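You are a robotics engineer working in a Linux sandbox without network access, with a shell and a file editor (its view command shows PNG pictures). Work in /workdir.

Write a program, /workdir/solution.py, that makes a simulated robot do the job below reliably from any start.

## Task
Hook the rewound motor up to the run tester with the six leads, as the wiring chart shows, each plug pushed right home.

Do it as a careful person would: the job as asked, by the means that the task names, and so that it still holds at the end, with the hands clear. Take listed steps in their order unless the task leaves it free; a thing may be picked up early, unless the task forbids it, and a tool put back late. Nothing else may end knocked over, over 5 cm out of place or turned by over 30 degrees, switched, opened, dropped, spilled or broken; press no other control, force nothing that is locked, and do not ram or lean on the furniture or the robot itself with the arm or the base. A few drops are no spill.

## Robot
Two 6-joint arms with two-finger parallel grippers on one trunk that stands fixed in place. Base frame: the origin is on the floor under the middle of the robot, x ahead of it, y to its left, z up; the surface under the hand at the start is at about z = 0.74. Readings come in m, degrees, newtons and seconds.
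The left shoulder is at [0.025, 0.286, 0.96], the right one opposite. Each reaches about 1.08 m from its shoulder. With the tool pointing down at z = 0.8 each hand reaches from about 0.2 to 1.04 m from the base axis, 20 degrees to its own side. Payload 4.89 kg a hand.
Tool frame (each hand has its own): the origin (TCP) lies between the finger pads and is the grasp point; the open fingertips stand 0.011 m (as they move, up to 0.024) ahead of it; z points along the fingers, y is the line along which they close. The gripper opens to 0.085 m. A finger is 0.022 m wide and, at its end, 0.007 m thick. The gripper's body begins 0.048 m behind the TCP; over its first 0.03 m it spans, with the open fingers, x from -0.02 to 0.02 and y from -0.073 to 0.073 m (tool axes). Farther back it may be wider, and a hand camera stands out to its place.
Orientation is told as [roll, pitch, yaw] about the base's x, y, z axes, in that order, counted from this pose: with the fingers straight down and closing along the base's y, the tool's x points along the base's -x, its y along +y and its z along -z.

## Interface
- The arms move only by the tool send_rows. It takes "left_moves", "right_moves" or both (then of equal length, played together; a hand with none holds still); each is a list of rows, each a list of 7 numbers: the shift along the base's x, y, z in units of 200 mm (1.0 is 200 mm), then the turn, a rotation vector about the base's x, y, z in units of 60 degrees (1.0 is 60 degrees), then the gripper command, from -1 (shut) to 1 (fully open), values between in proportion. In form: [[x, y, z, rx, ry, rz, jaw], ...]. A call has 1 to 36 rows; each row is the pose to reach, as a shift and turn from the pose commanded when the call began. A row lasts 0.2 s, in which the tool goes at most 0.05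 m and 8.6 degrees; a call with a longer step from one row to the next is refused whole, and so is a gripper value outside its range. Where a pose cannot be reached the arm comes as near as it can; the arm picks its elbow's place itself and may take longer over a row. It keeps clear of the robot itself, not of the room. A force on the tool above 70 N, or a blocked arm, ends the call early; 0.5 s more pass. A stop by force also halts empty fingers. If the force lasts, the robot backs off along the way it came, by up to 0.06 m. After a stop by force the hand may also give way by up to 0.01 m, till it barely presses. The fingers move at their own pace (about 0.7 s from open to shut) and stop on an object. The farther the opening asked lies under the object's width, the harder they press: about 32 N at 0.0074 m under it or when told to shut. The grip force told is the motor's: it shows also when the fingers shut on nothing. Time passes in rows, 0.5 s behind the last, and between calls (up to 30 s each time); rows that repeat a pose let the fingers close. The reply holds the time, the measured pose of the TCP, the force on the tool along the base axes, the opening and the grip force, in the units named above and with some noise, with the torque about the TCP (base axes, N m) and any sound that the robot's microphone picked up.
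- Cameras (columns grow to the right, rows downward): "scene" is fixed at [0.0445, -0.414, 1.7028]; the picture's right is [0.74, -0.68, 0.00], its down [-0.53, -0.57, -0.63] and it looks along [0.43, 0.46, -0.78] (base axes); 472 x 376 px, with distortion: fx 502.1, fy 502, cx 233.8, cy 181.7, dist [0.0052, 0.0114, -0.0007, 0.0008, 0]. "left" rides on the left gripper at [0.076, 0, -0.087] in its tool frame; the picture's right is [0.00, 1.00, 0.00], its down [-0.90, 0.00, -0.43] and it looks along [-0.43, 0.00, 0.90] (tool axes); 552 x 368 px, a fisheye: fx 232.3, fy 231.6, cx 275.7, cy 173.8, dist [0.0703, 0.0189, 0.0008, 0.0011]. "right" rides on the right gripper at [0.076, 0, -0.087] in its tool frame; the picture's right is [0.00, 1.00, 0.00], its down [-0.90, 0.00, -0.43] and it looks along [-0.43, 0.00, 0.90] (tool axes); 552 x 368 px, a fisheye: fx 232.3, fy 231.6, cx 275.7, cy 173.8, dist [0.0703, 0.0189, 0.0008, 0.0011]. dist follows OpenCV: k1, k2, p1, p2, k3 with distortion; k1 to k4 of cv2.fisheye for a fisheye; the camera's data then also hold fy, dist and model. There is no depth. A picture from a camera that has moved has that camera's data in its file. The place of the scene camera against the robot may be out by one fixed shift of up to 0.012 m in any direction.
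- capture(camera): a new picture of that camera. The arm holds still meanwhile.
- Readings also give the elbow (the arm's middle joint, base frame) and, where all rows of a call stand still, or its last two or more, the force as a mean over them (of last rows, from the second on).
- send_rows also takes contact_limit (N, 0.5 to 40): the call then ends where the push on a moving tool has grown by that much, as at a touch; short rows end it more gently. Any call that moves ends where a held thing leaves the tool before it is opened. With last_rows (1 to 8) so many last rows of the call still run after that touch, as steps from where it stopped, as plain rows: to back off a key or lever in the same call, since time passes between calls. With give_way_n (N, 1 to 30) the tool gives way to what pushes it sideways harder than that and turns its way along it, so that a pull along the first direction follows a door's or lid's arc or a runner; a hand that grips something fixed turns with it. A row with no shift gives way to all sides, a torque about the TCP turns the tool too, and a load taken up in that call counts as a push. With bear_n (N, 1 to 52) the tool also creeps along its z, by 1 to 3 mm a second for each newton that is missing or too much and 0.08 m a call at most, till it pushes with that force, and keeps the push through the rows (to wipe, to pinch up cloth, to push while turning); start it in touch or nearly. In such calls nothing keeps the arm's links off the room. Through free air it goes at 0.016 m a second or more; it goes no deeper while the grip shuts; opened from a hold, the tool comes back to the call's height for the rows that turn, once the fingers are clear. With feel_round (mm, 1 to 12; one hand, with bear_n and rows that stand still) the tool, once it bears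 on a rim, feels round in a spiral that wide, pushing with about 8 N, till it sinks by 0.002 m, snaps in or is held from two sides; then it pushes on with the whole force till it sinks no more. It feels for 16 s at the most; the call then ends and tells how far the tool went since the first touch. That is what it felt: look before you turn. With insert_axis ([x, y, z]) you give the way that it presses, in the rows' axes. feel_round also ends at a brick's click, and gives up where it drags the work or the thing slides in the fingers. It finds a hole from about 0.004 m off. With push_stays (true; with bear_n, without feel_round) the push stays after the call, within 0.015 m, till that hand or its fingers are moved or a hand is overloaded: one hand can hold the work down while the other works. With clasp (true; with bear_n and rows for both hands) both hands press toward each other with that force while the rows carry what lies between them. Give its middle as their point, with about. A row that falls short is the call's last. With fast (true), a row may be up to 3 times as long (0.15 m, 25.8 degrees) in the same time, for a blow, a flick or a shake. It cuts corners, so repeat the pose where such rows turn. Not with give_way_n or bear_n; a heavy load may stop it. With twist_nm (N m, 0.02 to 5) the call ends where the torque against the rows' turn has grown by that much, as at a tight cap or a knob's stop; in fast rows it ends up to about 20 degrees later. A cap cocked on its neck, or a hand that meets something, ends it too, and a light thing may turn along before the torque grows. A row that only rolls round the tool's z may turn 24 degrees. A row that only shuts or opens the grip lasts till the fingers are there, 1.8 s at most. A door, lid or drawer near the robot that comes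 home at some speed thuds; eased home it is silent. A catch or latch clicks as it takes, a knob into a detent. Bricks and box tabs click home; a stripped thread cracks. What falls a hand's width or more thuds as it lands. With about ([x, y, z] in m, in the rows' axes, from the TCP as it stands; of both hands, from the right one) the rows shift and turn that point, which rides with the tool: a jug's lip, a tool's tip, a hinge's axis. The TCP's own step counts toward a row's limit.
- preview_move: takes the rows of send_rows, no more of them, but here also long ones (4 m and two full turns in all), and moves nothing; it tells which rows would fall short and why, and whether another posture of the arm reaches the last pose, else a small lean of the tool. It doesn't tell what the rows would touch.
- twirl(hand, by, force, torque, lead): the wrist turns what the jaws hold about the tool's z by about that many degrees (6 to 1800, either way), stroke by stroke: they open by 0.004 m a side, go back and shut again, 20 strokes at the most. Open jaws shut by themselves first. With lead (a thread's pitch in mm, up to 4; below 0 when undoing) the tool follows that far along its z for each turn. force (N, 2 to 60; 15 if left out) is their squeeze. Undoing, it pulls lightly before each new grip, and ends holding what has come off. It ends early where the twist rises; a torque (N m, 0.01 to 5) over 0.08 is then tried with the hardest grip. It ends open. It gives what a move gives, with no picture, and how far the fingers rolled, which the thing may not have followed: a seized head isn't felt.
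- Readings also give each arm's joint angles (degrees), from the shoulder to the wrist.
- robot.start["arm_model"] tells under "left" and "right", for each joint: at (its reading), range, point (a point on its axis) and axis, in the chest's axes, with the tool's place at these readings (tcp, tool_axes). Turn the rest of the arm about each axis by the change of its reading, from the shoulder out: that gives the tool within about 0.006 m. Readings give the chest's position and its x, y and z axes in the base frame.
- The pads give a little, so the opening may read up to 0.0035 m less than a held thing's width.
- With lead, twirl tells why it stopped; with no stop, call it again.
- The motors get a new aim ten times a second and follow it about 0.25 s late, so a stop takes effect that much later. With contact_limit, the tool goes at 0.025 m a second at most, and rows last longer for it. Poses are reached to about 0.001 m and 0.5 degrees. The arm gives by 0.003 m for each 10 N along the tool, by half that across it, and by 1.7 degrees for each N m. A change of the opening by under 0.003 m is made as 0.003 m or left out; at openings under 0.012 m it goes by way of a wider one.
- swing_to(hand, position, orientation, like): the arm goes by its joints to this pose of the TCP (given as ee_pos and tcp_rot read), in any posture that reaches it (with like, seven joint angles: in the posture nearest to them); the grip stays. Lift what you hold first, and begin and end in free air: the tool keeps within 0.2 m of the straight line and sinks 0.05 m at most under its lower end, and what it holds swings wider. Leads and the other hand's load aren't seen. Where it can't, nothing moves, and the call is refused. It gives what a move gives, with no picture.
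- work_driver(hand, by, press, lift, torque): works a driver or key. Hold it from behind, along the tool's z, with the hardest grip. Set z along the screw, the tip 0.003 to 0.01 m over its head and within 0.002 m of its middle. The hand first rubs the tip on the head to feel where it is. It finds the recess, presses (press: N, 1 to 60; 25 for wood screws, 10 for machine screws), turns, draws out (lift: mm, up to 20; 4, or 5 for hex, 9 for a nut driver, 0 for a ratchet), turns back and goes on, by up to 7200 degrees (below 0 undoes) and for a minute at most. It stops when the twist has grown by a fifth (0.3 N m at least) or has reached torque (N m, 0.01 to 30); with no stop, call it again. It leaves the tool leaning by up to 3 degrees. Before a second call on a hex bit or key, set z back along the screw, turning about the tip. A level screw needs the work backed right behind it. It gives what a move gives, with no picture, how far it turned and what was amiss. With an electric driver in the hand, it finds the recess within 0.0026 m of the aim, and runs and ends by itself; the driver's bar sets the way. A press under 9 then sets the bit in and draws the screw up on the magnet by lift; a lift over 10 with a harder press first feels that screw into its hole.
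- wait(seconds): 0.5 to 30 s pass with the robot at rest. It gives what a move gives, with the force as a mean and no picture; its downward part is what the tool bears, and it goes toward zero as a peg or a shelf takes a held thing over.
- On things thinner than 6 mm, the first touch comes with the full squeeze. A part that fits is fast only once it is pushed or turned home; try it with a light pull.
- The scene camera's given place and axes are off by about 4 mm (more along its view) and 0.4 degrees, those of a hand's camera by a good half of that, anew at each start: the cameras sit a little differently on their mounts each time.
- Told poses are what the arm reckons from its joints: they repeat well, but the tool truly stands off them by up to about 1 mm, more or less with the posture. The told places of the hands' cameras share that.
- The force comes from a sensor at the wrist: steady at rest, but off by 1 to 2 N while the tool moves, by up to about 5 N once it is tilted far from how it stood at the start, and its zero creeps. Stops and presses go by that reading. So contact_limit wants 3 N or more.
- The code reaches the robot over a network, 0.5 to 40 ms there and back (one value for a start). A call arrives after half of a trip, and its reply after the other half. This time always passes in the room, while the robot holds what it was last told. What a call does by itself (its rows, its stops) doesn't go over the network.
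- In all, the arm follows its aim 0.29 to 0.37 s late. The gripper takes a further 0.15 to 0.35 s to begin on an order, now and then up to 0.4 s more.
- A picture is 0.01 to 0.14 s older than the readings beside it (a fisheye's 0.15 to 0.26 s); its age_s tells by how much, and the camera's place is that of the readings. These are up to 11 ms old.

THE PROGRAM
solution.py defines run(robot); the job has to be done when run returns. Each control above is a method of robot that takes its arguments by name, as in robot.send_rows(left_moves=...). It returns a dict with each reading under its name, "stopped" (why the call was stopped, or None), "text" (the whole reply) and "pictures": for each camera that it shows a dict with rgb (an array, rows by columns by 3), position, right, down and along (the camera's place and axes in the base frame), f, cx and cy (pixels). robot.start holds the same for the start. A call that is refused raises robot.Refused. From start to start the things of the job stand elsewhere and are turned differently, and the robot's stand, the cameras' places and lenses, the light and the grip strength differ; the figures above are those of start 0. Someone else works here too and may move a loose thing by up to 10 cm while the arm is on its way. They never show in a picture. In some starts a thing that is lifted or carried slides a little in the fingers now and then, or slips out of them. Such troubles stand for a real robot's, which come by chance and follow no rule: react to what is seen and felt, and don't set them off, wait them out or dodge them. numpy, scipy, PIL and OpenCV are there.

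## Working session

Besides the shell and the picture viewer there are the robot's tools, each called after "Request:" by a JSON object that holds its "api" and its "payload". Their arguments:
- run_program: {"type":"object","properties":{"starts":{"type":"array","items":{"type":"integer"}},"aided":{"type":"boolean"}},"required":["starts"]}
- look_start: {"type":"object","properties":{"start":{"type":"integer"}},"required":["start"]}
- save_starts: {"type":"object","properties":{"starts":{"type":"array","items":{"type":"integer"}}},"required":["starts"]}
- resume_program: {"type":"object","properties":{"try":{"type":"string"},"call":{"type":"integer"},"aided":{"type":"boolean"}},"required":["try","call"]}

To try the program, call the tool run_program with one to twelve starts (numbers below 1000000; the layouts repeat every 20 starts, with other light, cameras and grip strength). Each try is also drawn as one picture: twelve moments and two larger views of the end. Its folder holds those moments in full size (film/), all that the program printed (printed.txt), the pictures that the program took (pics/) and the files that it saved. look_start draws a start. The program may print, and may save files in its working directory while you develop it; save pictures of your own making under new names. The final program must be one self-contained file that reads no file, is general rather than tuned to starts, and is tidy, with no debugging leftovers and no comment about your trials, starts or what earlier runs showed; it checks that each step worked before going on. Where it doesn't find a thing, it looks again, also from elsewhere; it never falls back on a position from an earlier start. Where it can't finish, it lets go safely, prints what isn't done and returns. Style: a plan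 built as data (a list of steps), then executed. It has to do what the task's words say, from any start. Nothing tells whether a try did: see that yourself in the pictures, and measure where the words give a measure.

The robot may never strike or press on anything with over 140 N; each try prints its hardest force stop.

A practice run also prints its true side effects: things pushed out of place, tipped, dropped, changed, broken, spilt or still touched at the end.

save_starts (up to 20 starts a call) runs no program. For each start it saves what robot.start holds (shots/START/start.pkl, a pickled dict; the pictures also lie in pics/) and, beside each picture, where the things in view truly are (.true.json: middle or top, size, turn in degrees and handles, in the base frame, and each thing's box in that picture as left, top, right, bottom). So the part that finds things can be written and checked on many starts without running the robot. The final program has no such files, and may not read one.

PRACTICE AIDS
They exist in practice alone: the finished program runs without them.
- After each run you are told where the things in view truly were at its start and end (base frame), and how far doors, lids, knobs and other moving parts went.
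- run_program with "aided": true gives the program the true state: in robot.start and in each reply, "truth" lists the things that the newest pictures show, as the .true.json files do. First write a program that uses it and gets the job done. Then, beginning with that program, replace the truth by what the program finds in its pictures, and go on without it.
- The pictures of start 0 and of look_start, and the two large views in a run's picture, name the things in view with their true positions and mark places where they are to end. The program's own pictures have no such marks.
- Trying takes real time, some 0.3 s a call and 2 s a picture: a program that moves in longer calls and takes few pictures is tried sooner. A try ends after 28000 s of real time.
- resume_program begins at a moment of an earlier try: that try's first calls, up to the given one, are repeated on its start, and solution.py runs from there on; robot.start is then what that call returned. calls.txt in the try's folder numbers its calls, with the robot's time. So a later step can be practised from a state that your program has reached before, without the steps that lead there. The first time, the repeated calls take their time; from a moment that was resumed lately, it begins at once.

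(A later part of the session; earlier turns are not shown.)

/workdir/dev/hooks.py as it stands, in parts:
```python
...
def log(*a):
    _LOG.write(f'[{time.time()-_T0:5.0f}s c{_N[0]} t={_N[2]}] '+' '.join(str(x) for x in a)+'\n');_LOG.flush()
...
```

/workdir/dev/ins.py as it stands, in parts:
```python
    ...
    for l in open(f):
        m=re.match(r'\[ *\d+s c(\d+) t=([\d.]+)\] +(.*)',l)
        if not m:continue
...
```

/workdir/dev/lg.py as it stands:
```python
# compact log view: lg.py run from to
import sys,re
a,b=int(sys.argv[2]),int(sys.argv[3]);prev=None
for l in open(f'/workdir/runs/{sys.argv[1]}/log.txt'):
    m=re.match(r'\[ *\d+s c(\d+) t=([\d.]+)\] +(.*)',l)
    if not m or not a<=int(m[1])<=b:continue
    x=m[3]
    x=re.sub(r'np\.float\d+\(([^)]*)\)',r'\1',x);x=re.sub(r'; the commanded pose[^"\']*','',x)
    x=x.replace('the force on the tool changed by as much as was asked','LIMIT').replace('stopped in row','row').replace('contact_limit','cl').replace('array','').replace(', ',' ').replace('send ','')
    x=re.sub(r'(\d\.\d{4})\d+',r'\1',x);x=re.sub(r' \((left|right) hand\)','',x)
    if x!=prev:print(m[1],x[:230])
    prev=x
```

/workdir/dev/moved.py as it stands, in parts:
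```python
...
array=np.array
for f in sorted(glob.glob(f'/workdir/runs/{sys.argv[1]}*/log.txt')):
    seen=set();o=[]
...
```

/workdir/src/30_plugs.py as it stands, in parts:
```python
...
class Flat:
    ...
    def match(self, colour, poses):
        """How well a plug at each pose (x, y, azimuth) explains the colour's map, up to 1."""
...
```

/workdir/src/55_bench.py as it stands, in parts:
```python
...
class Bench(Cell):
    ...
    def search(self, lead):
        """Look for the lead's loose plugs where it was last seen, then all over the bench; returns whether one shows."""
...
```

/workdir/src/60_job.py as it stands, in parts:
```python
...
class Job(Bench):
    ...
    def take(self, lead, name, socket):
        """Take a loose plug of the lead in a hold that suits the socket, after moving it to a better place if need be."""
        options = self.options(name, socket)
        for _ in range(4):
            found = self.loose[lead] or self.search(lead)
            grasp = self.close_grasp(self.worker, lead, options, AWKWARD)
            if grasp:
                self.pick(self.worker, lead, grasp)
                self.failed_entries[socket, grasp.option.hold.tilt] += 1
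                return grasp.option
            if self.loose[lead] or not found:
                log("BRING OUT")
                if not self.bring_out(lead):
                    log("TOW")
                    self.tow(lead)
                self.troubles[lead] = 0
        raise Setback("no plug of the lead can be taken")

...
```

Request:
{"api": "run_program", "payload": {"starts": [49,40,34,53,37,39,30,24]}}

```text
start 49: the program ran to its end; ended at 1153 s after 701 calls; force stops 0; side effects: none; picture: runs/017_start49/film.png
truly, at the start (base frame, m): red lead middle [0.39, -0.232, 0.742]; red plug middle [0.417, -0.083, 0.746], turned 162.0 degrees; red plug middle [0.455, -0.096, 0.746], turned -17.0 degrees; yellow lead middle [0.264, 0.22, 0.73]; yellow plug middle [0.342, 0.095, 0.746], turned 27.0 degrees; yellow plug middle [0.305, 0.076, 0.746], turned 27.0 degrees; blue lead middle [0.617, -0.359, 0.742]; blue plug middle [0.466, -0.342, 0.746], turned -104.0 degrees; blue plug middle [0.476, -0.303, 0.746], turned 77.0 degrees; green lead middle [0.465, 0.155, 0.742]; green plug middle [0.465, 0.003, 0.746], turned -31.0 degrees; green plug middle [0.431, 0.023, 0.746], turned 150.0 degrees; white lead middle [0.281, -0.243, 0.74]; white plug middle [0.312, -0.095, 0.746], turned -20.0 degrees; white plug middle [0.35, -0.108, 0.746], turned -20.0 degrees; white lead middle [0.531, 0.388, 0.742]
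truly, at the end (base frame, m): red lead middle [0.459, 0.152, 0.814]; red plug middle [0.49, 0.012, 0.792], turned -84.0 degrees; red plug middle [0.522, 0.217, 0.902], turned 3.0 degrees; yellow lead middle [0.469, 0.067, 0.819]; yellow plug middle [0.492, -0.024, 0.792], turned 92.0 degrees; yellow plug middle [0.527, 0.175, 0.902], turned 6.0 degrees; blue lead middle [0.477, 0.068, 0.816]; blue plug middle [0.494, -0.06, 0.792], turned 92.0 degrees; blue plug middle [0.533, 0.133, 0.902], turned 10.0 degrees; green lead middle [0.508, 0.054, 0.869]; green plug middle [0.567, 0.223, 0.902], turned -155.0 degrees; green plug middle [0.496, -0.096, 0.792], turned -88.0 degrees; white lead middle [0.516, 0.032, 0.868]; white plug middle [0.573, 0.181, 0.902], turned 76.0 degrees; white plug middle [0.497, -0.132, 0.792], turned 92.0 degrees; white lead middle [0.489, -0.006, 0.849]
12 plugged

start 40: the program ran to its end; ended at 817 s after 544 calls; force stops 0; side effects: none; picture: runs/017_start40/film.png
truly, at the start (base frame, m): red lead middle [0.455, -0.227, 0.743]; red plug middle [0.393, -0.089, 0.746], turned 16.0 degrees; red plug middle [0.431, -0.077, 0.746], turned -165.0 degrees; yellow lead middle [0.382, 0.259, 0.743]; yellow plug middle [0.337, 0.119, 0.746], turned 34.0 degrees; yellow plug middle [0.316, 0.122, 0.746], turned 164.0 degrees; blue lead middle [0.61, -0.378, 0.742]; blue plug middle [0.46, -0.392, 0.746], turned -93.0 degrees; blue plug middle [0.461, -0.352, 0.746], turned 89.0 degrees; green lead middle [0.406, 0.149, 0.743]; green plug middle [0.455, 0.005, 0.746], turned 10.0 degrees; green plug middle [0.416, 0.001, 0.746], turned 9.0 degrees; white lead middle [0.399, -0.128, 0.742]; white plug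 middle [0.322, 0.002, 0.746], turned -157.0 degrees; white plug middle [0.358, 0.018, 0.746], turned 25.0 degrees; white lead middle [0.478, 0.408, 0.742]
truly, at the end (base frame, m): red lead middle [0.441, 0.139, 0.816]; red plug middle [0.527, 0.232, 0.902], turned 146.0 degrees; red plug middle [0.492, 0.001, 0.792], turned -76.0 degrees; yellow lead middle [0.443, 0.085, 0.824]; yellow plug middle [0.524, 0.19, 0.902], turned 115.0 degrees; yellow plug middle [0.5, -0.034, 0.792], turned 102.0 degrees; blue lead middle [0.512, 0.042, 0.827]; blue plug middle [0.508, -0.069, 0.792], turned -75.0 degrees; blue plug middle [0.521, 0.148, 0.903], turned -3.0 degrees; green lead middle [0.515, 0.063, 0.873]; green plug middle [0.516, -0.105, 0.792], turned -77.0 degrees; green plug middle [0.573, 0.229, 0.902], turned -112.0 degrees; white lead middle [0.354, -0.253, 0.744]; white plug middle [0.461, -0.183, 0.748], turned 174.0 degrees; white plug middle [0.344, -0.421, 0.746], turned -5.0 degrees; white lead middle [0.478, 0.408, 0.742]
Not done: plug_tester first white: no part of the lead can be taken
Not done: plug_motor first white: its other end is not in the tester
Not done: plug_tester second white: no part of the lead can be taken
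Not done: plug_motor second white: its other end is not in the tester
Not done: withdraw : the right hand did not arrive
8 plugged

start 34: the program ran to its end; ended at 890 s after 542 calls; force stops 0; side effects: none; picture: runs/017_start34/film.png
truly, at the start (base frame, m): red lead middle [0.465, -0.207, 0.742]; red plug middle [0.414, -0.064, 0.746], turned -168.0 degrees; red plug middle [0.453, -0.056, 0.746], turned 13.0 degrees; yellow lead middle [0.338, 0.226, 0.742]; yellow plug middle [0.364, 0.077, 0.746], turned 2.0 degrees; yellow plug middle [0.324, 0.076, 0.746], turned -177.0 degrees; blue lead middle [0.638, -0.387, 0.742]; blue plug middle [0.506, -0.46, 0.746], turned -69.0 degrees; blue plug middle [0.491, -0.422, 0.746], turned 112.0 degrees; green lead middle [0.444, 0.169, 0.742]; green plug middle [0.453, 0.019, 0.746], turned -4.0 degrees; green plug middle [0.413, 0.021, 0.746], turned 177.0 degrees; white lead middle [0.303, -0.179, 0.742]; white plug middle [0.325, -0.029, 0.746], turned 164.0 degrees; white plug middle [0.364, -0.04, 0.746], turned -15.0 degrees; white lead middle [0.525, 0.349, 0.742]
truly, at the end (base frame, m): red lead middle [0.469, 0.095, 0.817]; red plug middle [0.537, 0.174, 0.902], turned 10.0 degrees; yellow lead middle [0.472, 0.061, 0.819]; yellow plug middle [0.485, -0.083, 0.792], turned -82.0 degrees; yellow plug middle [0.544, 0.133, 0.903], turned 8.0 degrees; blue lead middle [0.489, 0.013, 0.818]; blue plug middle [0.49, -0.119, 0.792], turned -82.0 degrees; blue plug middle [0.551, 0.091, 0.903], turned -83.0 degrees; green lead middle [0.514, 0.02, 0.855]; green plug middle [0.494, -0.154, 0.792], turned 97.0 degrees; green plug middle [0.582, 0.182, 0.902], turned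 -153.0 degrees; white lead middle [0.529, -0.033, 0.878]; white plug middle [0.59, 0.14, 0.904], turned 29.0 degrees; white lead middle [0.304, -0.295, 0.744]; white plug middle [0.344, -0.451, 0.746], turned -170.0 degrees; run tester middle [0.566, -0.127, 0.8], turned -83.0 degrees
Not done: plug_tester second white: there is no clear way for the left hand
Not done: plug_motor second white: its other end is not in the tester
Not done: withdraw : there is no clear way for the left hand
10 plugged

start 53: the program ran to its end; ended at 959 s after 612 calls; force stops 0; side effects: none; picture: runs/017_start53/film.png
truly, at the start (base frame, m): red lead middle [0.493, -0.173, 0.742]; red plug middle [0.448, -0.037, 0.746], turned -155.0 degrees; red plug middle [0.484, -0.02, 0.746], turned 26.0 degrees; yellow lead middle [0.298, 0.256, 0.742]; yellow plug middle [0.357, 0.117, 0.746], turned 15.0 degrees; yellow plug middle [0.318, 0.106, 0.746], turned -164.0 degrees; blue lead middle [0.672, -0.379, 0.742]; blue plug middle [0.522, -0.358, 0.746], turned -106.0 degrees; blue plug middle [0.533, -0.32, 0.746], turned 75.0 degrees; green lead middle [0.418, 0.199, 0.742]; green plug middle [0.466, 0.056, 0.746], turned 11.0 degrees; green plug middle [0.427, 0.048, 0.746], turned -168.0 degrees; white lead middle [0.305, -0.229, 0.742]; white plug middle [0.309, -0.078, 0.746], turned 171.0 degrees; white plug middle [0.348, -0.084, 0.746], turned -8.0 degrees; white lead middle [0.644, 0.518, 0.742]
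truly, at the end (base frame, m): red lead middle [0.494, 0.15, 0.815]; red plug middle [0.538, 0.002, 0.792], turned 81.0 degrees; red plug middle [0.545, 0.198, 0.902], turned -3.0 degrees; yellow lead middle [0.487, 0.117, 0.816]; yellow plug middle [0.532, -0.034, 0.792], turned 76.0 degrees; yellow plug middle [0.546, 0.156, 0.902], turned 2.0 degrees; blue lead middle [0.494, 0.061, 0.816]; blue plug middle [0.528, -0.07, 0.792], turned 81.0 degrees; blue plug middle [0.547, 0.114, 0.902], turned 5.0 degrees; green lead middle [0.536, 0.041, 0.855]; green plug middle [0.591, 0.199, 0.903], turned 49.0 degrees; green plug middle [0.522, -0.105, 0.792], turned -97.0 degrees; white lead middle [0.531, 0.014, 0.849]; white plug middle [0.592, 0.157, 0.902], turned -13.0 degrees; white plug middle [0.517, -0.141, 0.792], turned 81.0 degrees; white lead middle [0.522, -0.014, 0.855]
12 plugged

start 37: the program ran to its end; ended at 1890 s after 1057 calls; force stops 0; side effects: none; picture: runs/017_start37/film.png
truly, at the start (base frame, m): red lead middle [0.442, -0.302, 0.743]; red plug middle [0.465, -0.161, 0.746], turned -179.0 degrees; red plug middle [0.48, -0.151, 0.746], turned 170.0 degrees; yellow lead middle [0.413, 0.174, 0.742]; yellow plug middle [0.401, 0.023, 0.746], turned -13.0 degrees; yellow plug middle [0.362, 0.032, 0.746], turned 169.0 degrees; blue lead middle [0.656, -0.406, 0.742]; blue plug middle [0.54, -0.502, 0.746], turned -58.0 degrees; blue plug middle [0.518, -0.469, 0.746], turned 123.0 degrees; green lead middle [0.476, 0.125, 0.742]; green plug middle [0.497, -0.025, 0.746], turned 0.0 degrees; green plug middle [0.457, -0.025, 0.746], turned -179.0 degrees; white lead middle [0.416, -0.218, 0.743]; white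 plug middle [0.384, -0.072, 0.746], turned -169.0 degrees; white plug middle [0.407, -0.067, 0.746], turned -171.0 degrees; white lead middle [0.571, 0.455, 0.742]
truly, at the end (base frame, m): red lead middle [0.521, 0.129, 0.821]; red plug middle [0.561, -0.033, 0.792], turned 77.0 degrees; red plug middle [0.587, 0.185, 0.902], turned -89.0 degrees; yellow lead middle [0.527, -0.072, 0.783]; yellow plug middle [0.553, -0.068, 0.792], turned -100.0 degrees; yellow plug middle [0.612, 0.057, 0.885], turned -169.0 degrees; blue lead middle [0.525, 0.042, 0.82]; blue plug middle [0.545, -0.104, 0.792], turned 77.0 degrees; blue plug middle [0.577, 0.102, 0.903], turned -17.0 degrees; green lead middle [0.556, 0.014, 0.863]; green plug middle [0.632, 0.179, 0.902], turned 113.0 degrees; green plug middle [0.537, -0.139, 0.792], turned -103.0 degrees; white lead middle [0.568, -0.043, 0.86]; white plug middle [0.529, -0.174, 0.792], turned -105.0 degrees; white plug middle [0.627, 0.138, 0.903], turned 171.0 degrees; white lead middle [0.557, -0.044, 0.85]
Not done: plug_motor yellow: no part of the lead can be taken
11 plugged

start 39: the program ran to its end; ended at 972 s after 626 calls; force stops 1, the hardest at 70 N; side effects: none; picture: runs/017_start39/film.png
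truly, at the start (base frame, m): red lead middle [0.545, -0.343, 0.742]; red plug middle [0.518, -0.207, 0.746], turned -155.0 degrees; red plug middle [0.554, -0.19, 0.746], turned 26.0 degrees; yellow lead middle [0.394, 0.157, 0.742]; yellow plug middle [0.459, 0.02, 0.746], turned 18.0 degrees; yellow plug middle [0.421, 0.008, 0.746], turned 18.0 degrees; blue lead middle [0.722, -0.372, 0.742]; blue plug middle [0.578, -0.416, 0.746], turned -81.0 degrees; blue plug middle [0.571, -0.377, 0.746], turned 100.0 degrees; green lead middle [0.555, 0.121, 0.742]; green plug middle [0.546, -0.03, 0.746], turned -11.0 degrees; green plug middle [0.507, -0.023, 0.746], turned 170.0 degrees; white lead middle [0.357, -0.306, 0.724]; white plug middle [0.418, -0.171, 0.746], turned -36.0 degrees; white plug middle [0.452, -0.196, 0.746], turned -36.0 degrees; white lead middle [0.599, 0.391, 0.742]
truly, at the end (base frame, m): red lead middle [0.582, 0.05, 0.813]; red plug middle [0.624, -0.1, 0.792], turned 78.0 degrees; red plug middle [0.649, 0.101, 0.902], turned -5.0 degrees; yellow lead middle [0.598, 0.003, 0.826]; yellow plug middle [0.658, 0.06, 0.902], turned 11.0 degrees; yellow plug middle [0.617, -0.136, 0.792], turned 78.0 degrees; blue lead middle [0.611, -0.022, 0.838]; blue plug middle [0.61, -0.171, 0.792], turned 79.0 degrees; blue plug middle [0.666, 0.019, 0.902], turned 0.0 degrees; green lead middle [0.632, -0.061, 0.86]; green plug middle [0.694, 0.11, 0.902], turned 26.0 degrees; green plug middle [0.603, -0.206, 0.792], turned -96.0 degrees; white lead middle [0.635, -0.116, 0.853]; white plug middle [0.703, 0.069, 0.902], turned 84.0 degrees; white plug middle [0.596, -0.242, 0.792], turned -100.0 degrees; white lead middle [0.625, -0.105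, 0.849]
12 plugged

start 30: the program ran to its end; ended at 746 s after 488 calls; force stops 0; side effects: none; picture: runs/017_start30/film.png
truly, at the start (base frame, m): red lead middle [0.688, -0.221, 0.742]; red plug middle [0.633, -0.08, 0.746], turned -167.0 degrees; red plug middle [0.672, -0.071, 0.746], turned 14.0 degrees; yellow lead middle [0.491, 0.253, 0.742]; yellow plug middle [0.549, 0.113, 0.746], turned 16.0 degrees; yellow plug middle [0.511, 0.103, 0.746], turned 16.0 degrees; blue lead middle [0.69, -0.441, 0.742]; blue plug middle [0.552, -0.378, 0.746], turned -122.0 degrees; blue plug middle [0.573, -0.344, 0.746], turned 59.0 degrees; green lead middle [0.67, 0.26, 0.742]; green plug middle [0.653, 0.11, 0.746], turned -14.0 degrees; green plug middle [0.614, 0.12, 0.746], turned 167.0 degrees; white lead middle [0.608, -0.123, 0.742]; white plug middle [0.574, 0.024, 0.746], turned -175.0 degrees; white plug middle [0.614, 0.028, 0.746], turned 6.0 degrees; white lead middle [0.872, 0.49, 0.742]
truly, at the end (base frame, m): red lead middle [0.585, -0.165, 0.75]; red plug middle [0.726, 0.001, 0.789], turned 57.0 degrees; red plug middle [0.588, -0.417, 0.748], turned 64.0 degrees; yellow lead middle [0.489, 0.252, 0.742]; yellow plug middle [0.55, 0.112, 0.746], turned 22.0 degrees; yellow plug middle [0.51, 0.103, 0.746], turned 13.0 degrees; blue lead middle [0.686, -0.442, 0.742]; blue plug middle [0.553, -0.376, 0.746], turned 60.0 degrees; blue plug middle [0.572, -0.342, 0.746], turned -135.0 degrees; green lead middle [0.717, 0.064, 0.865]; green plug middle [0.782, 0.201, 0.902], turned 71.0 degrees; green plug middle [0.732, -0.107, 0.792], turned 84.0 degrees; white lead middle [0.705, 0.027, 0.839]; white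 plug middle [0.73, -0.143, 0.792], turned 87.0 degrees; white plug middle [0.779, 0.159, 0.902], turned -157.0 degrees; white lead middle [0.74, -0.008, 0.841]
Not done: plug_tester red: no part of the lead can be taken
Not done: plug_motor red: its other end is not in the tester
Not done: plug_tester yellow: there is no clear way for the left hand
Not done: plug_motor yellow: its other end is not in the tester
Not done: plug_tester blue: there is no clear way for the left hand
Not done: plug_motor blue: its other end is not in the tester
6 plugged

start 24: the program ran to its end; ended at 1106 s after 675 calls; force stops 0; side effects: none; picture: runs/017_start24/film.png
truly, at the start (base frame, m): red lead middle [0.509, -0.188, 0.742]; red plug middle [0.496, -0.038, 0.746], turned 177.0 degrees; red plug middle [0.536, -0.04, 0.746], turned -2.0 degrees; yellow lead middle [0.54, 0.387, 0.742]; yellow plug middle [0.558, 0.237, 0.746], turned -1.0 degrees; yellow plug middle [0.518, 0.237, 0.746], turned -180.0 degrees; blue lead middle [0.713, -0.33, 0.742]; blue plug middle [0.568, -0.286, 0.746], turned -115.0 degrees; blue plug middle [0.585, -0.249, 0.746], turned 66.0 degrees; green lead middle [0.492, 0.217, 0.742]; green plug middle [0.545, 0.075, 0.746], turned 13.0 degrees; green plug middle [0.506, 0.067, 0.746], turned -166.0 degrees; white lead middle [0.458, -0.012, 0.742]; white plug middle [0.41, 0.125, 0.746], turned -156.0 degrees; white plug middle [0.447, 0.141, 0.746], turned 25.0 degrees; white lead middle [0.727, 0.544, 0.742]
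truly, at the end (base frame, m): red lead middle [0.624, 0.127, 0.845]; red plug middle [0.664, 0.253, 0.903], turned -173.0 degrees; red plug middle [0.608, 0.053, 0.792], turned -94.0 degrees; yellow lead middle [0.596, 0.158, 0.816]; yellow plug middle [0.606, 0.017, 0.792], turned 83.0 degrees; yellow plug middle [0.672, 0.212, 0.902], turned -8.0 degrees; blue lead middle [0.59, 0.111, 0.818]; blue plug middle [0.601, -0.018, 0.792], turned -94.0 degrees; blue plug middle [0.68, 0.171, 0.902], turned -14.0 degrees; green lead middle [0.648, 0.081, 0.878]; green plug middle [0.709, 0.262, 0.902], turned 176.0 degrees; green plug middle [0.599, -0.054, 0.792], turned -95.0 degrees; white lead middle [0.637, 0.072, 0.866]; white plug middle [0.717, 0.221, 0.903], turned 7.0 degrees; white plug middle [0.595, -0.09, 0.792], turned -96.0 degrees; white lead middle [0.619, 0.031, 0.872]
12 plugged
```

```bash
cd /workdir; cat > dev/sum.py <<'EOF'
# compact summary of a run's log: sum.py run [extra pattern]; only steps with events are listed
import sys,re,glob
pat=re.compile('=====|SETBACK|^TOW|^BRING'+('|'+sys.argv[2] if len(sys.argv)>2 else ''))
for f in sorted(glob.glob(f'/workdir/runs/{sys.argv[1]}*/log.txt')):
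    steps=[]
    for l in open(f):
        m=re.match(r'\[ *\d+s c(\d+) t=([\d.]+)\] +(.*)',l)
        if m and pat.search(m[3]):
            x=re.sub(r'np\.float\d+\(([^)]*)\)',r'\1',m[3]);x=re.sub(r'(\d\.\d{3})\d+',r'\1',x).replace('array','').replace('plug_','').replace("'",'').replace('first white','w1').replace('second white','w2')
            if '=====' in x:
                n=x[6:]
                if not steps or steps[-1][0]!=n:steps.append([n,m[1],[]])
            else:
                x=re.sub(r'SETBACK \(.*?\) ','',x).replace('there is no clear way for the','NCW').replace('the ','').replace('BRING OUT','B').strip()
                if 'CRASH' in x:x=x[:60]+' ... '+x[-260:]
                e=steps[-1][2]
                if e and e[-1][1]==x:e[-1][2]+=1
                else:e.append([m[1],x,1])
    print('##',f.split('/')[3])
    for n,c,e in steps:
        if e and not(n=='tester w2' and [x[1] for x in e]==['B']) and 'other end' not in e[0][1]:print(' ',c,n+':',' | '.join(f"{a} {b}"+(f' x{k}' if k>1 else '') for a,b,k in e))
EOF
python dev/sum.py 017
```

```text
## 017_start24
  303 tester green: 305 B | 374 plug did not go home
## 017_start30
  29 tester red: 89 plug did not go home | 93 NCW left hand | 94 B | 94 NCW left hand | 95 B | 95 NCW left hand | 96 B | 96 TOW | 96 no part of lead can be taken | 97 B | 97 TOW | 97 no part of lead can be taken | 98 B | 98 TOW | 98 no part of lead can be taken
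  106 tester yellow: 106 NCW left hand x2 | 108 B | 108 NCW left hand | 109 B | 109 NCW left hand | 110 B | 110 NCW left hand | 111 B | 111 TOW | 111 NCW left hand | 112 B | 112 TOW | 112 NCW left hand
  120 tester blue: 120 NCW left hand x2 | 122 B | 122 NCW left hand | 123 B | 123 NCW left hand | 124 B | 124 TOW | 124 NCW left hand | 125 B | 125 TOW | 125 NCW left hand | 126 B | 126 TOW | 126 NCW left hand
  134 tester green: 134 NCW left hand | 135 B
  200 motor green: 237 plug did not go home
## 017_start34
  454 tester w2: 501 plug did not go home | 513 B | 524 lead slipped out of fingers | 527 NCW left hand x5
  539 withdraw: 539 NCW left hand x2
## 017_start37
  28 tester red: 48 B | 48 TOW
  115 motor red: 121 B
  222 motor yellow: 268 plug did not go home | 309 B | 309 TOW | 346 B | 346 TOW | 357 fingers did not get lead | 392 B | 392 TOW | 409 B | 412 TOW | 415 no part of lead can be taken | 428 B | 431 TOW | 434 no part of lead can be taken | 467 B | 467 TOW | 467 no part of lead can be taken | 480 B | 483 TOW | 486 no part of lead can be taken | 519 B | 519 TOW | 519 no part of lead can be taken
  598 tester green: 600 B | 600 TOW | 609 fingers did not get lead | 610 B | 610 TOW | 639 B | 642 TOW | 673 B | 676 TOW | 706 B | 709 TOW | 719 fingers did not get lead | 722 B | 724 TOW | 752 B
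## 017_start39
  397 tester w1: 397 B
## 017_start40
  122 tester yellow: 132 fingers did not get lead | 147 no plug of lead can be taken | 150 B
  350 tester green: 382 plug did not go home
  477 tester w1: 498 right hand did not arrive x2 | 507 B | 508 right hand did not arrive | 509 B | 510 right hand did not arrive | 511 B | 511 TOW | 511 no part of lead can be taken | 512 B | 512 TOW | 512 no part of lead can be taken | 513 B | 513 TOW | 513 no part of lead can be taken
  521 tester w2: 521 B | 522 right hand did not arrive | 523 B | 524 right hand did not arrive | 525 B | 526 right hand did not arrive | 527 B | 528 right hand did not arrive | 529 B | 529 TOW | 529 no part of lead can be taken | 530 B | 530 TOW | 530 no part of lead can be taken | 531 B | 531 TOW | 531 no part of lead can be taken
  539 withdraw: 540 right hand did not arrive x2
## 017_start49
  282 tester green: 282 B | 284 TOW | 320 B | 322 TOW
  450 tester w1: 450 B | 461 fingers did not get lead | 462 B | 472 fingers did not get lead | 473 B | 475 TOW
## 017_start53
  377 tester w1: 377 B
```

```bash
cd /workdir; python dev/lg.py 017_start40 478 508 | cut -c1-330 | grep -v "cap \|=====" | sed 's/right hand out of reach approached as far as the arm can//' | awk 'NR<4 || NR>17'; python dev/lg.py 017_start30 64 94 | cut -c1-210 | grep -v "cap \|====="
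```

```text
478 R13 p=[0.3517 -0.0467 0.875] r=[0.1 12.0 -56.0] F=[-0.7 0.5 0.5] o=0.0208  
479 shown first white [(([ 0.3204 -0.0019]) 114 0.96) (([0.3572 0.0148]) 113 0.95)]
479 grasp right 3.33 [ 0.3204 -0.0019] 114 tilt 55 spin -40 skew 10 (0.0 0)
493 R3 p=[0.3707 -0.2143 1.3207] r=[0.0 35.8 -145.4] F=[-0.7 1.6 -0.8] o=0.012  
494 R15 p=[0.4165 -0.4329 1.3201] r=[-0.1 36.0 177.7] F=[0.6 1.0 -0.2] o=0.012  
496 R19 p=[0.4286 -0.1643 0.8738] r=[55.4 38.8 -125.2] F=[-0.1 0.4 0.2] o=0.012  
497 recheck ['T1' 'T2'] 2 [-0.1858  0.3616 -0.0252]
498 R4 p=[0.4409 -0.1515 0.8298] r=[55.4 38.9 -125.2] F=[0.8 0.6 -0.1] o=0.012  [": row 3 (row 3: the arm would meet the robot's body; short by 0.008 m and 0.0 degrees)"]
498 SETBACK ('first white',) the right hand did not arrive 
500 R14 p=[0.4337 -0.1881 0.844] r=[29.0 43.5 -106.5] F=[-0.2 1.3 0.0] o=0.012  [": row 8 (row 8: the arm would meet the robot's body; short by 0.007 m and 7.0 degrees)"]
501 R7 p=[0.4337 -0.1881 0.8441] r=[29.0 43.5 -106.5] F=[-0.3 1.2 -0.4] o=0.012  [": row 1 (row 1: the arm would meet the robot's body; short by 0.012 m and 7.0 degrees)"]
502 R31 p=[0.4337 -0.1881 0.8441] r=[29.0 43.5 -106.5] F=[-0.3 1.7 -0.1] o=0.012 {'cl': 4} [": row 2 (row 2: the arm would meet the robot's body; short by 0.006 m and 3.0 degrees
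503 R1 p=[0.4337 -0.1881 0.8441] r=[29.0 43.5 -106.5] F=[-0.6 1.9 -0.3] o=0.012  
504 R1 p=[0.4337 -0.1881 0.8442] r=[29.0 43.5 -106.5] F=[-0.1 1.6 -0.2] o=0.0216  
505 R5 p=[0.4337 -0.1881 0.8442] r=[29.0 43.5 -106.5] F=[-0.5 1.5 -0.4] o=0.0216  [": row 1 (row 1: the arm would meet the robot's body; short by 0.015 m and 0.0 degrees)"]
505 far cost right 0.78
506 R28 p=[0.4337 -0.1881 0.8442] r=[29.0 43.5 -106.5] F=[-0.2 1.6 0.1] o=0.0216  [": row 1 (row 1: the arm would meet the robot's body; short by 0.039 m and 0.0 degrees)"]
506 SETBACK ('first white',) the right hand did not arrive 
507 far cost right 0.78
507 BRING OUT
507 spot [-0.2   0.04] 0.007
507 far cost left 0.13
508 R24 p=[0.4337 -0.1881 0.8442] r=[29.0 43.5 -106.5] F=[-0.4 1.6 -0.4] o=0.0216  [": row 1 (row 1: the arm would meet the robot's body; short by 0.039 m and 0.0 degrees)"]
508 SETBACK ('first white',) the right hand did not arrive 
64 R5 p=[0.6832 -0.0093 0.8095] r=[-14.0 44.0 172.0] F=[-0.1 -2.8 1.3] o=0.0119  
66 R2 p=[0.695 -0.0069 0.8102] r=[-12.1 42.2 172.5] F=[-1.2 -1.4 1.3] o=0.0119 {'bear_n': 10 'feel_round': 5} ['the right tool went since the first touch: [0.0075 0.0019 0.0011]' 'row 2: it sank and bears again
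66 tip [ 7.4  0.8 -1.3] 1.1
67 R1 p=[0.6951 -0.0069 0.8102] r=[-11.8 41.9 172.7] F=[-10.8 -3.6 2.7] o=0.0119  
67 tip [ 7.3  0.8 -1.6] 10.7
68 R1 p=[0.6953 -0.0069 0.8102] r=[-11.7 41.6 172.8] F=[-16.3 -4.8 3.9] o=0.0119  
68 tip [ 7.4  0.8 -1.8] 16.3
69 R1 p=[0.6953 -0.0069 0.8102] r=[-11.6 41.6 172.8] F=[-1.9 -3.5 2.1] o=0.0119  
70 R1 p=[0.6954 -0.0073 0.81] r=[-11.6 41.7 172.8] F=[0.3 -2.2 1.2] o=0.0175  
71 R4 p=[0.6694 -0.0053 0.8001] r=[-11.6 41.7 172.8] F=[0.7 -2.0 1.7] o=0.0175  
72 R1 p=[0.6692 -0.0058 0.8001] r=[-11.6 41.8 172.8] F=[-0.1 -2.4 2.3] o=0.0059  
72 tip [ 7.5  0.5 -1.8] -0.0
73 R1 p=[0.6693 -0.0057 0.8001] r=[-11.5 41.6 172.9] F=[-9.7 -4.0 3.0] o=0.0059  
73 tip [ 7.5  0.7 -2.1] 9.6
74 R1 p=[0.6694 -0.0056 0.8003] r=[-11.2 41.2 173.0] F=[-20.4 -6.7 4.3] o=0.0059  
74 tip [ 7.5  0.6 -2.4] 20.4
75 R1 p=[0.6707 -0.0051 0.8005] r=[-11.3 41.0 173.2] F=[-25.8 -5.3 4.4] o=0.0059  
75 tip [ 8.8  1.4 -2.4] 25.8
76 R1 p=[0.673 -0.0039 0.8006] r=[-11.3 40.9 173.2] F=[-29.6 -4.8 4.5] o=0.0059  
76 tip [11.1  2.6 -2.4] 29.5
77 R1 p=[0.6777 -0.0043 0.8026] r=[-11.4 41.1 173.2] F=[-28.3 -4.9 7.3] o=0.0059  
77 tip [15.9  2.1 -0.2] 28.3
78 R1 p=[0.6781 -0.0043 0.8028] r=[-11.3 40.9 173.3] F=[-37.3 -6.2 8.4] o=0.0059  
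78 tip [16.2  2.1 -0.2] 37.3
79 R1 p=[0.6807 -0.0032 0.8028] r=[-11.3 40.9 173.3] F=[-37.4 -4.2 8.6] o=0.0059  
79 tip [18.8  3.1 -0.2] 37.3
80 R1 p=[0.6845 -0.0024 0.8035] r=[-11.6 40.9 173.2] F=[-37.1 -3.9 10.7] o=0.0059  
80 tip [22.7  4.   0.5] 37.0
81 R1 p=[0.6872 -0.0024 0.8047] r=[-11.6 40.9 173.2] F=[-40.4 -2.7 12.3] o=0.0059  
81 tip [25.4  3.9  1.7] 40.3
82 R1 p=[0.6895 -0.0022 0.8054] r=[-11.7 41.0 173.1] F=[-40.4 -2.9 14.1] o=0.0065  
82 tip [27.7  4.   2.5] 40.3
83 R1 p=[0.6932 -0.0012 0.806] r=[-11.9 40.9 173.0] F=[-41.6 0.4 14.8] o=0.0065  
83 tip [31.4  4.9  3. ] 41.4
84 R1 p=[0.6929 -0.0012 0.8065] r=[-12.1 41.0 172.7] F=[-2.1 -0.9 2.7] o=0.0059  
85 R1 p=[0.6932 -0.0008 0.8055] r=[-11.5 40.9 173.2] F=[0.4 -2.2 1.4] o=0.0181  
86 R4 p=[0.7197 -0.0022 0.815] r=[-11.5 40.9 173.2] F=[0.0 -2.1 0.7] o=0.0181  
87 R1 p=[0.7199 -0.0026 0.8155] r=[-11.5 41.1 173.1] F=[2.5 -3.0 2.4] o=0.0111  
89 R6 p=[0.7015 -0.0031 0.8168] r=[-11.7 41.3 173.0] F=[0.1 -1.8 3.2] o=0.0  ['row 4: the held thing left the tool']
89 SETBACK ('red',) the plug did not go home 
91 L4 p=[0.8023 -0.0466 0.9186] r=[0.0 0.0 -59.9] F=[0.3 1.1 0.4] o=0.0  
92 R1 p=[0.7011 -0.0029 0.8172] r=[-11.7 41.3 173.0] F=[0.9 -2.5 1.2] o=0.0208  
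93 R5 p=[0.7011 -0.0031 0.8769] r=[-11.7 41.3 173.0] F=[0.8 -2.1 0.5] o=0.0208  
93 far cost right 0.21
93 SETBACK ('red',) there is no clear way for the left hand 
94 far cost right 0.21
94 BRING OUT
94 spot [-0.215  0.01 ] 0.029
94 far cost right 0.14
94 SETBACK ('red',) there is no clear way for the left hand 
```

```bash
cd /workdir; ls; wc -l src/*
```

```text
__pycache__
dev
pics
runs
shots
solution.py
src
start0
tmp
  125 src/10_head.py
  225 src/20_view.py
  153 src/30_plugs.py
  189 src/40_arm.py
  146 src/50_cell.py
  186 src/55_bench.py
  506 src/60_job.py
   45 src/70_plan.py
 1575 total
```

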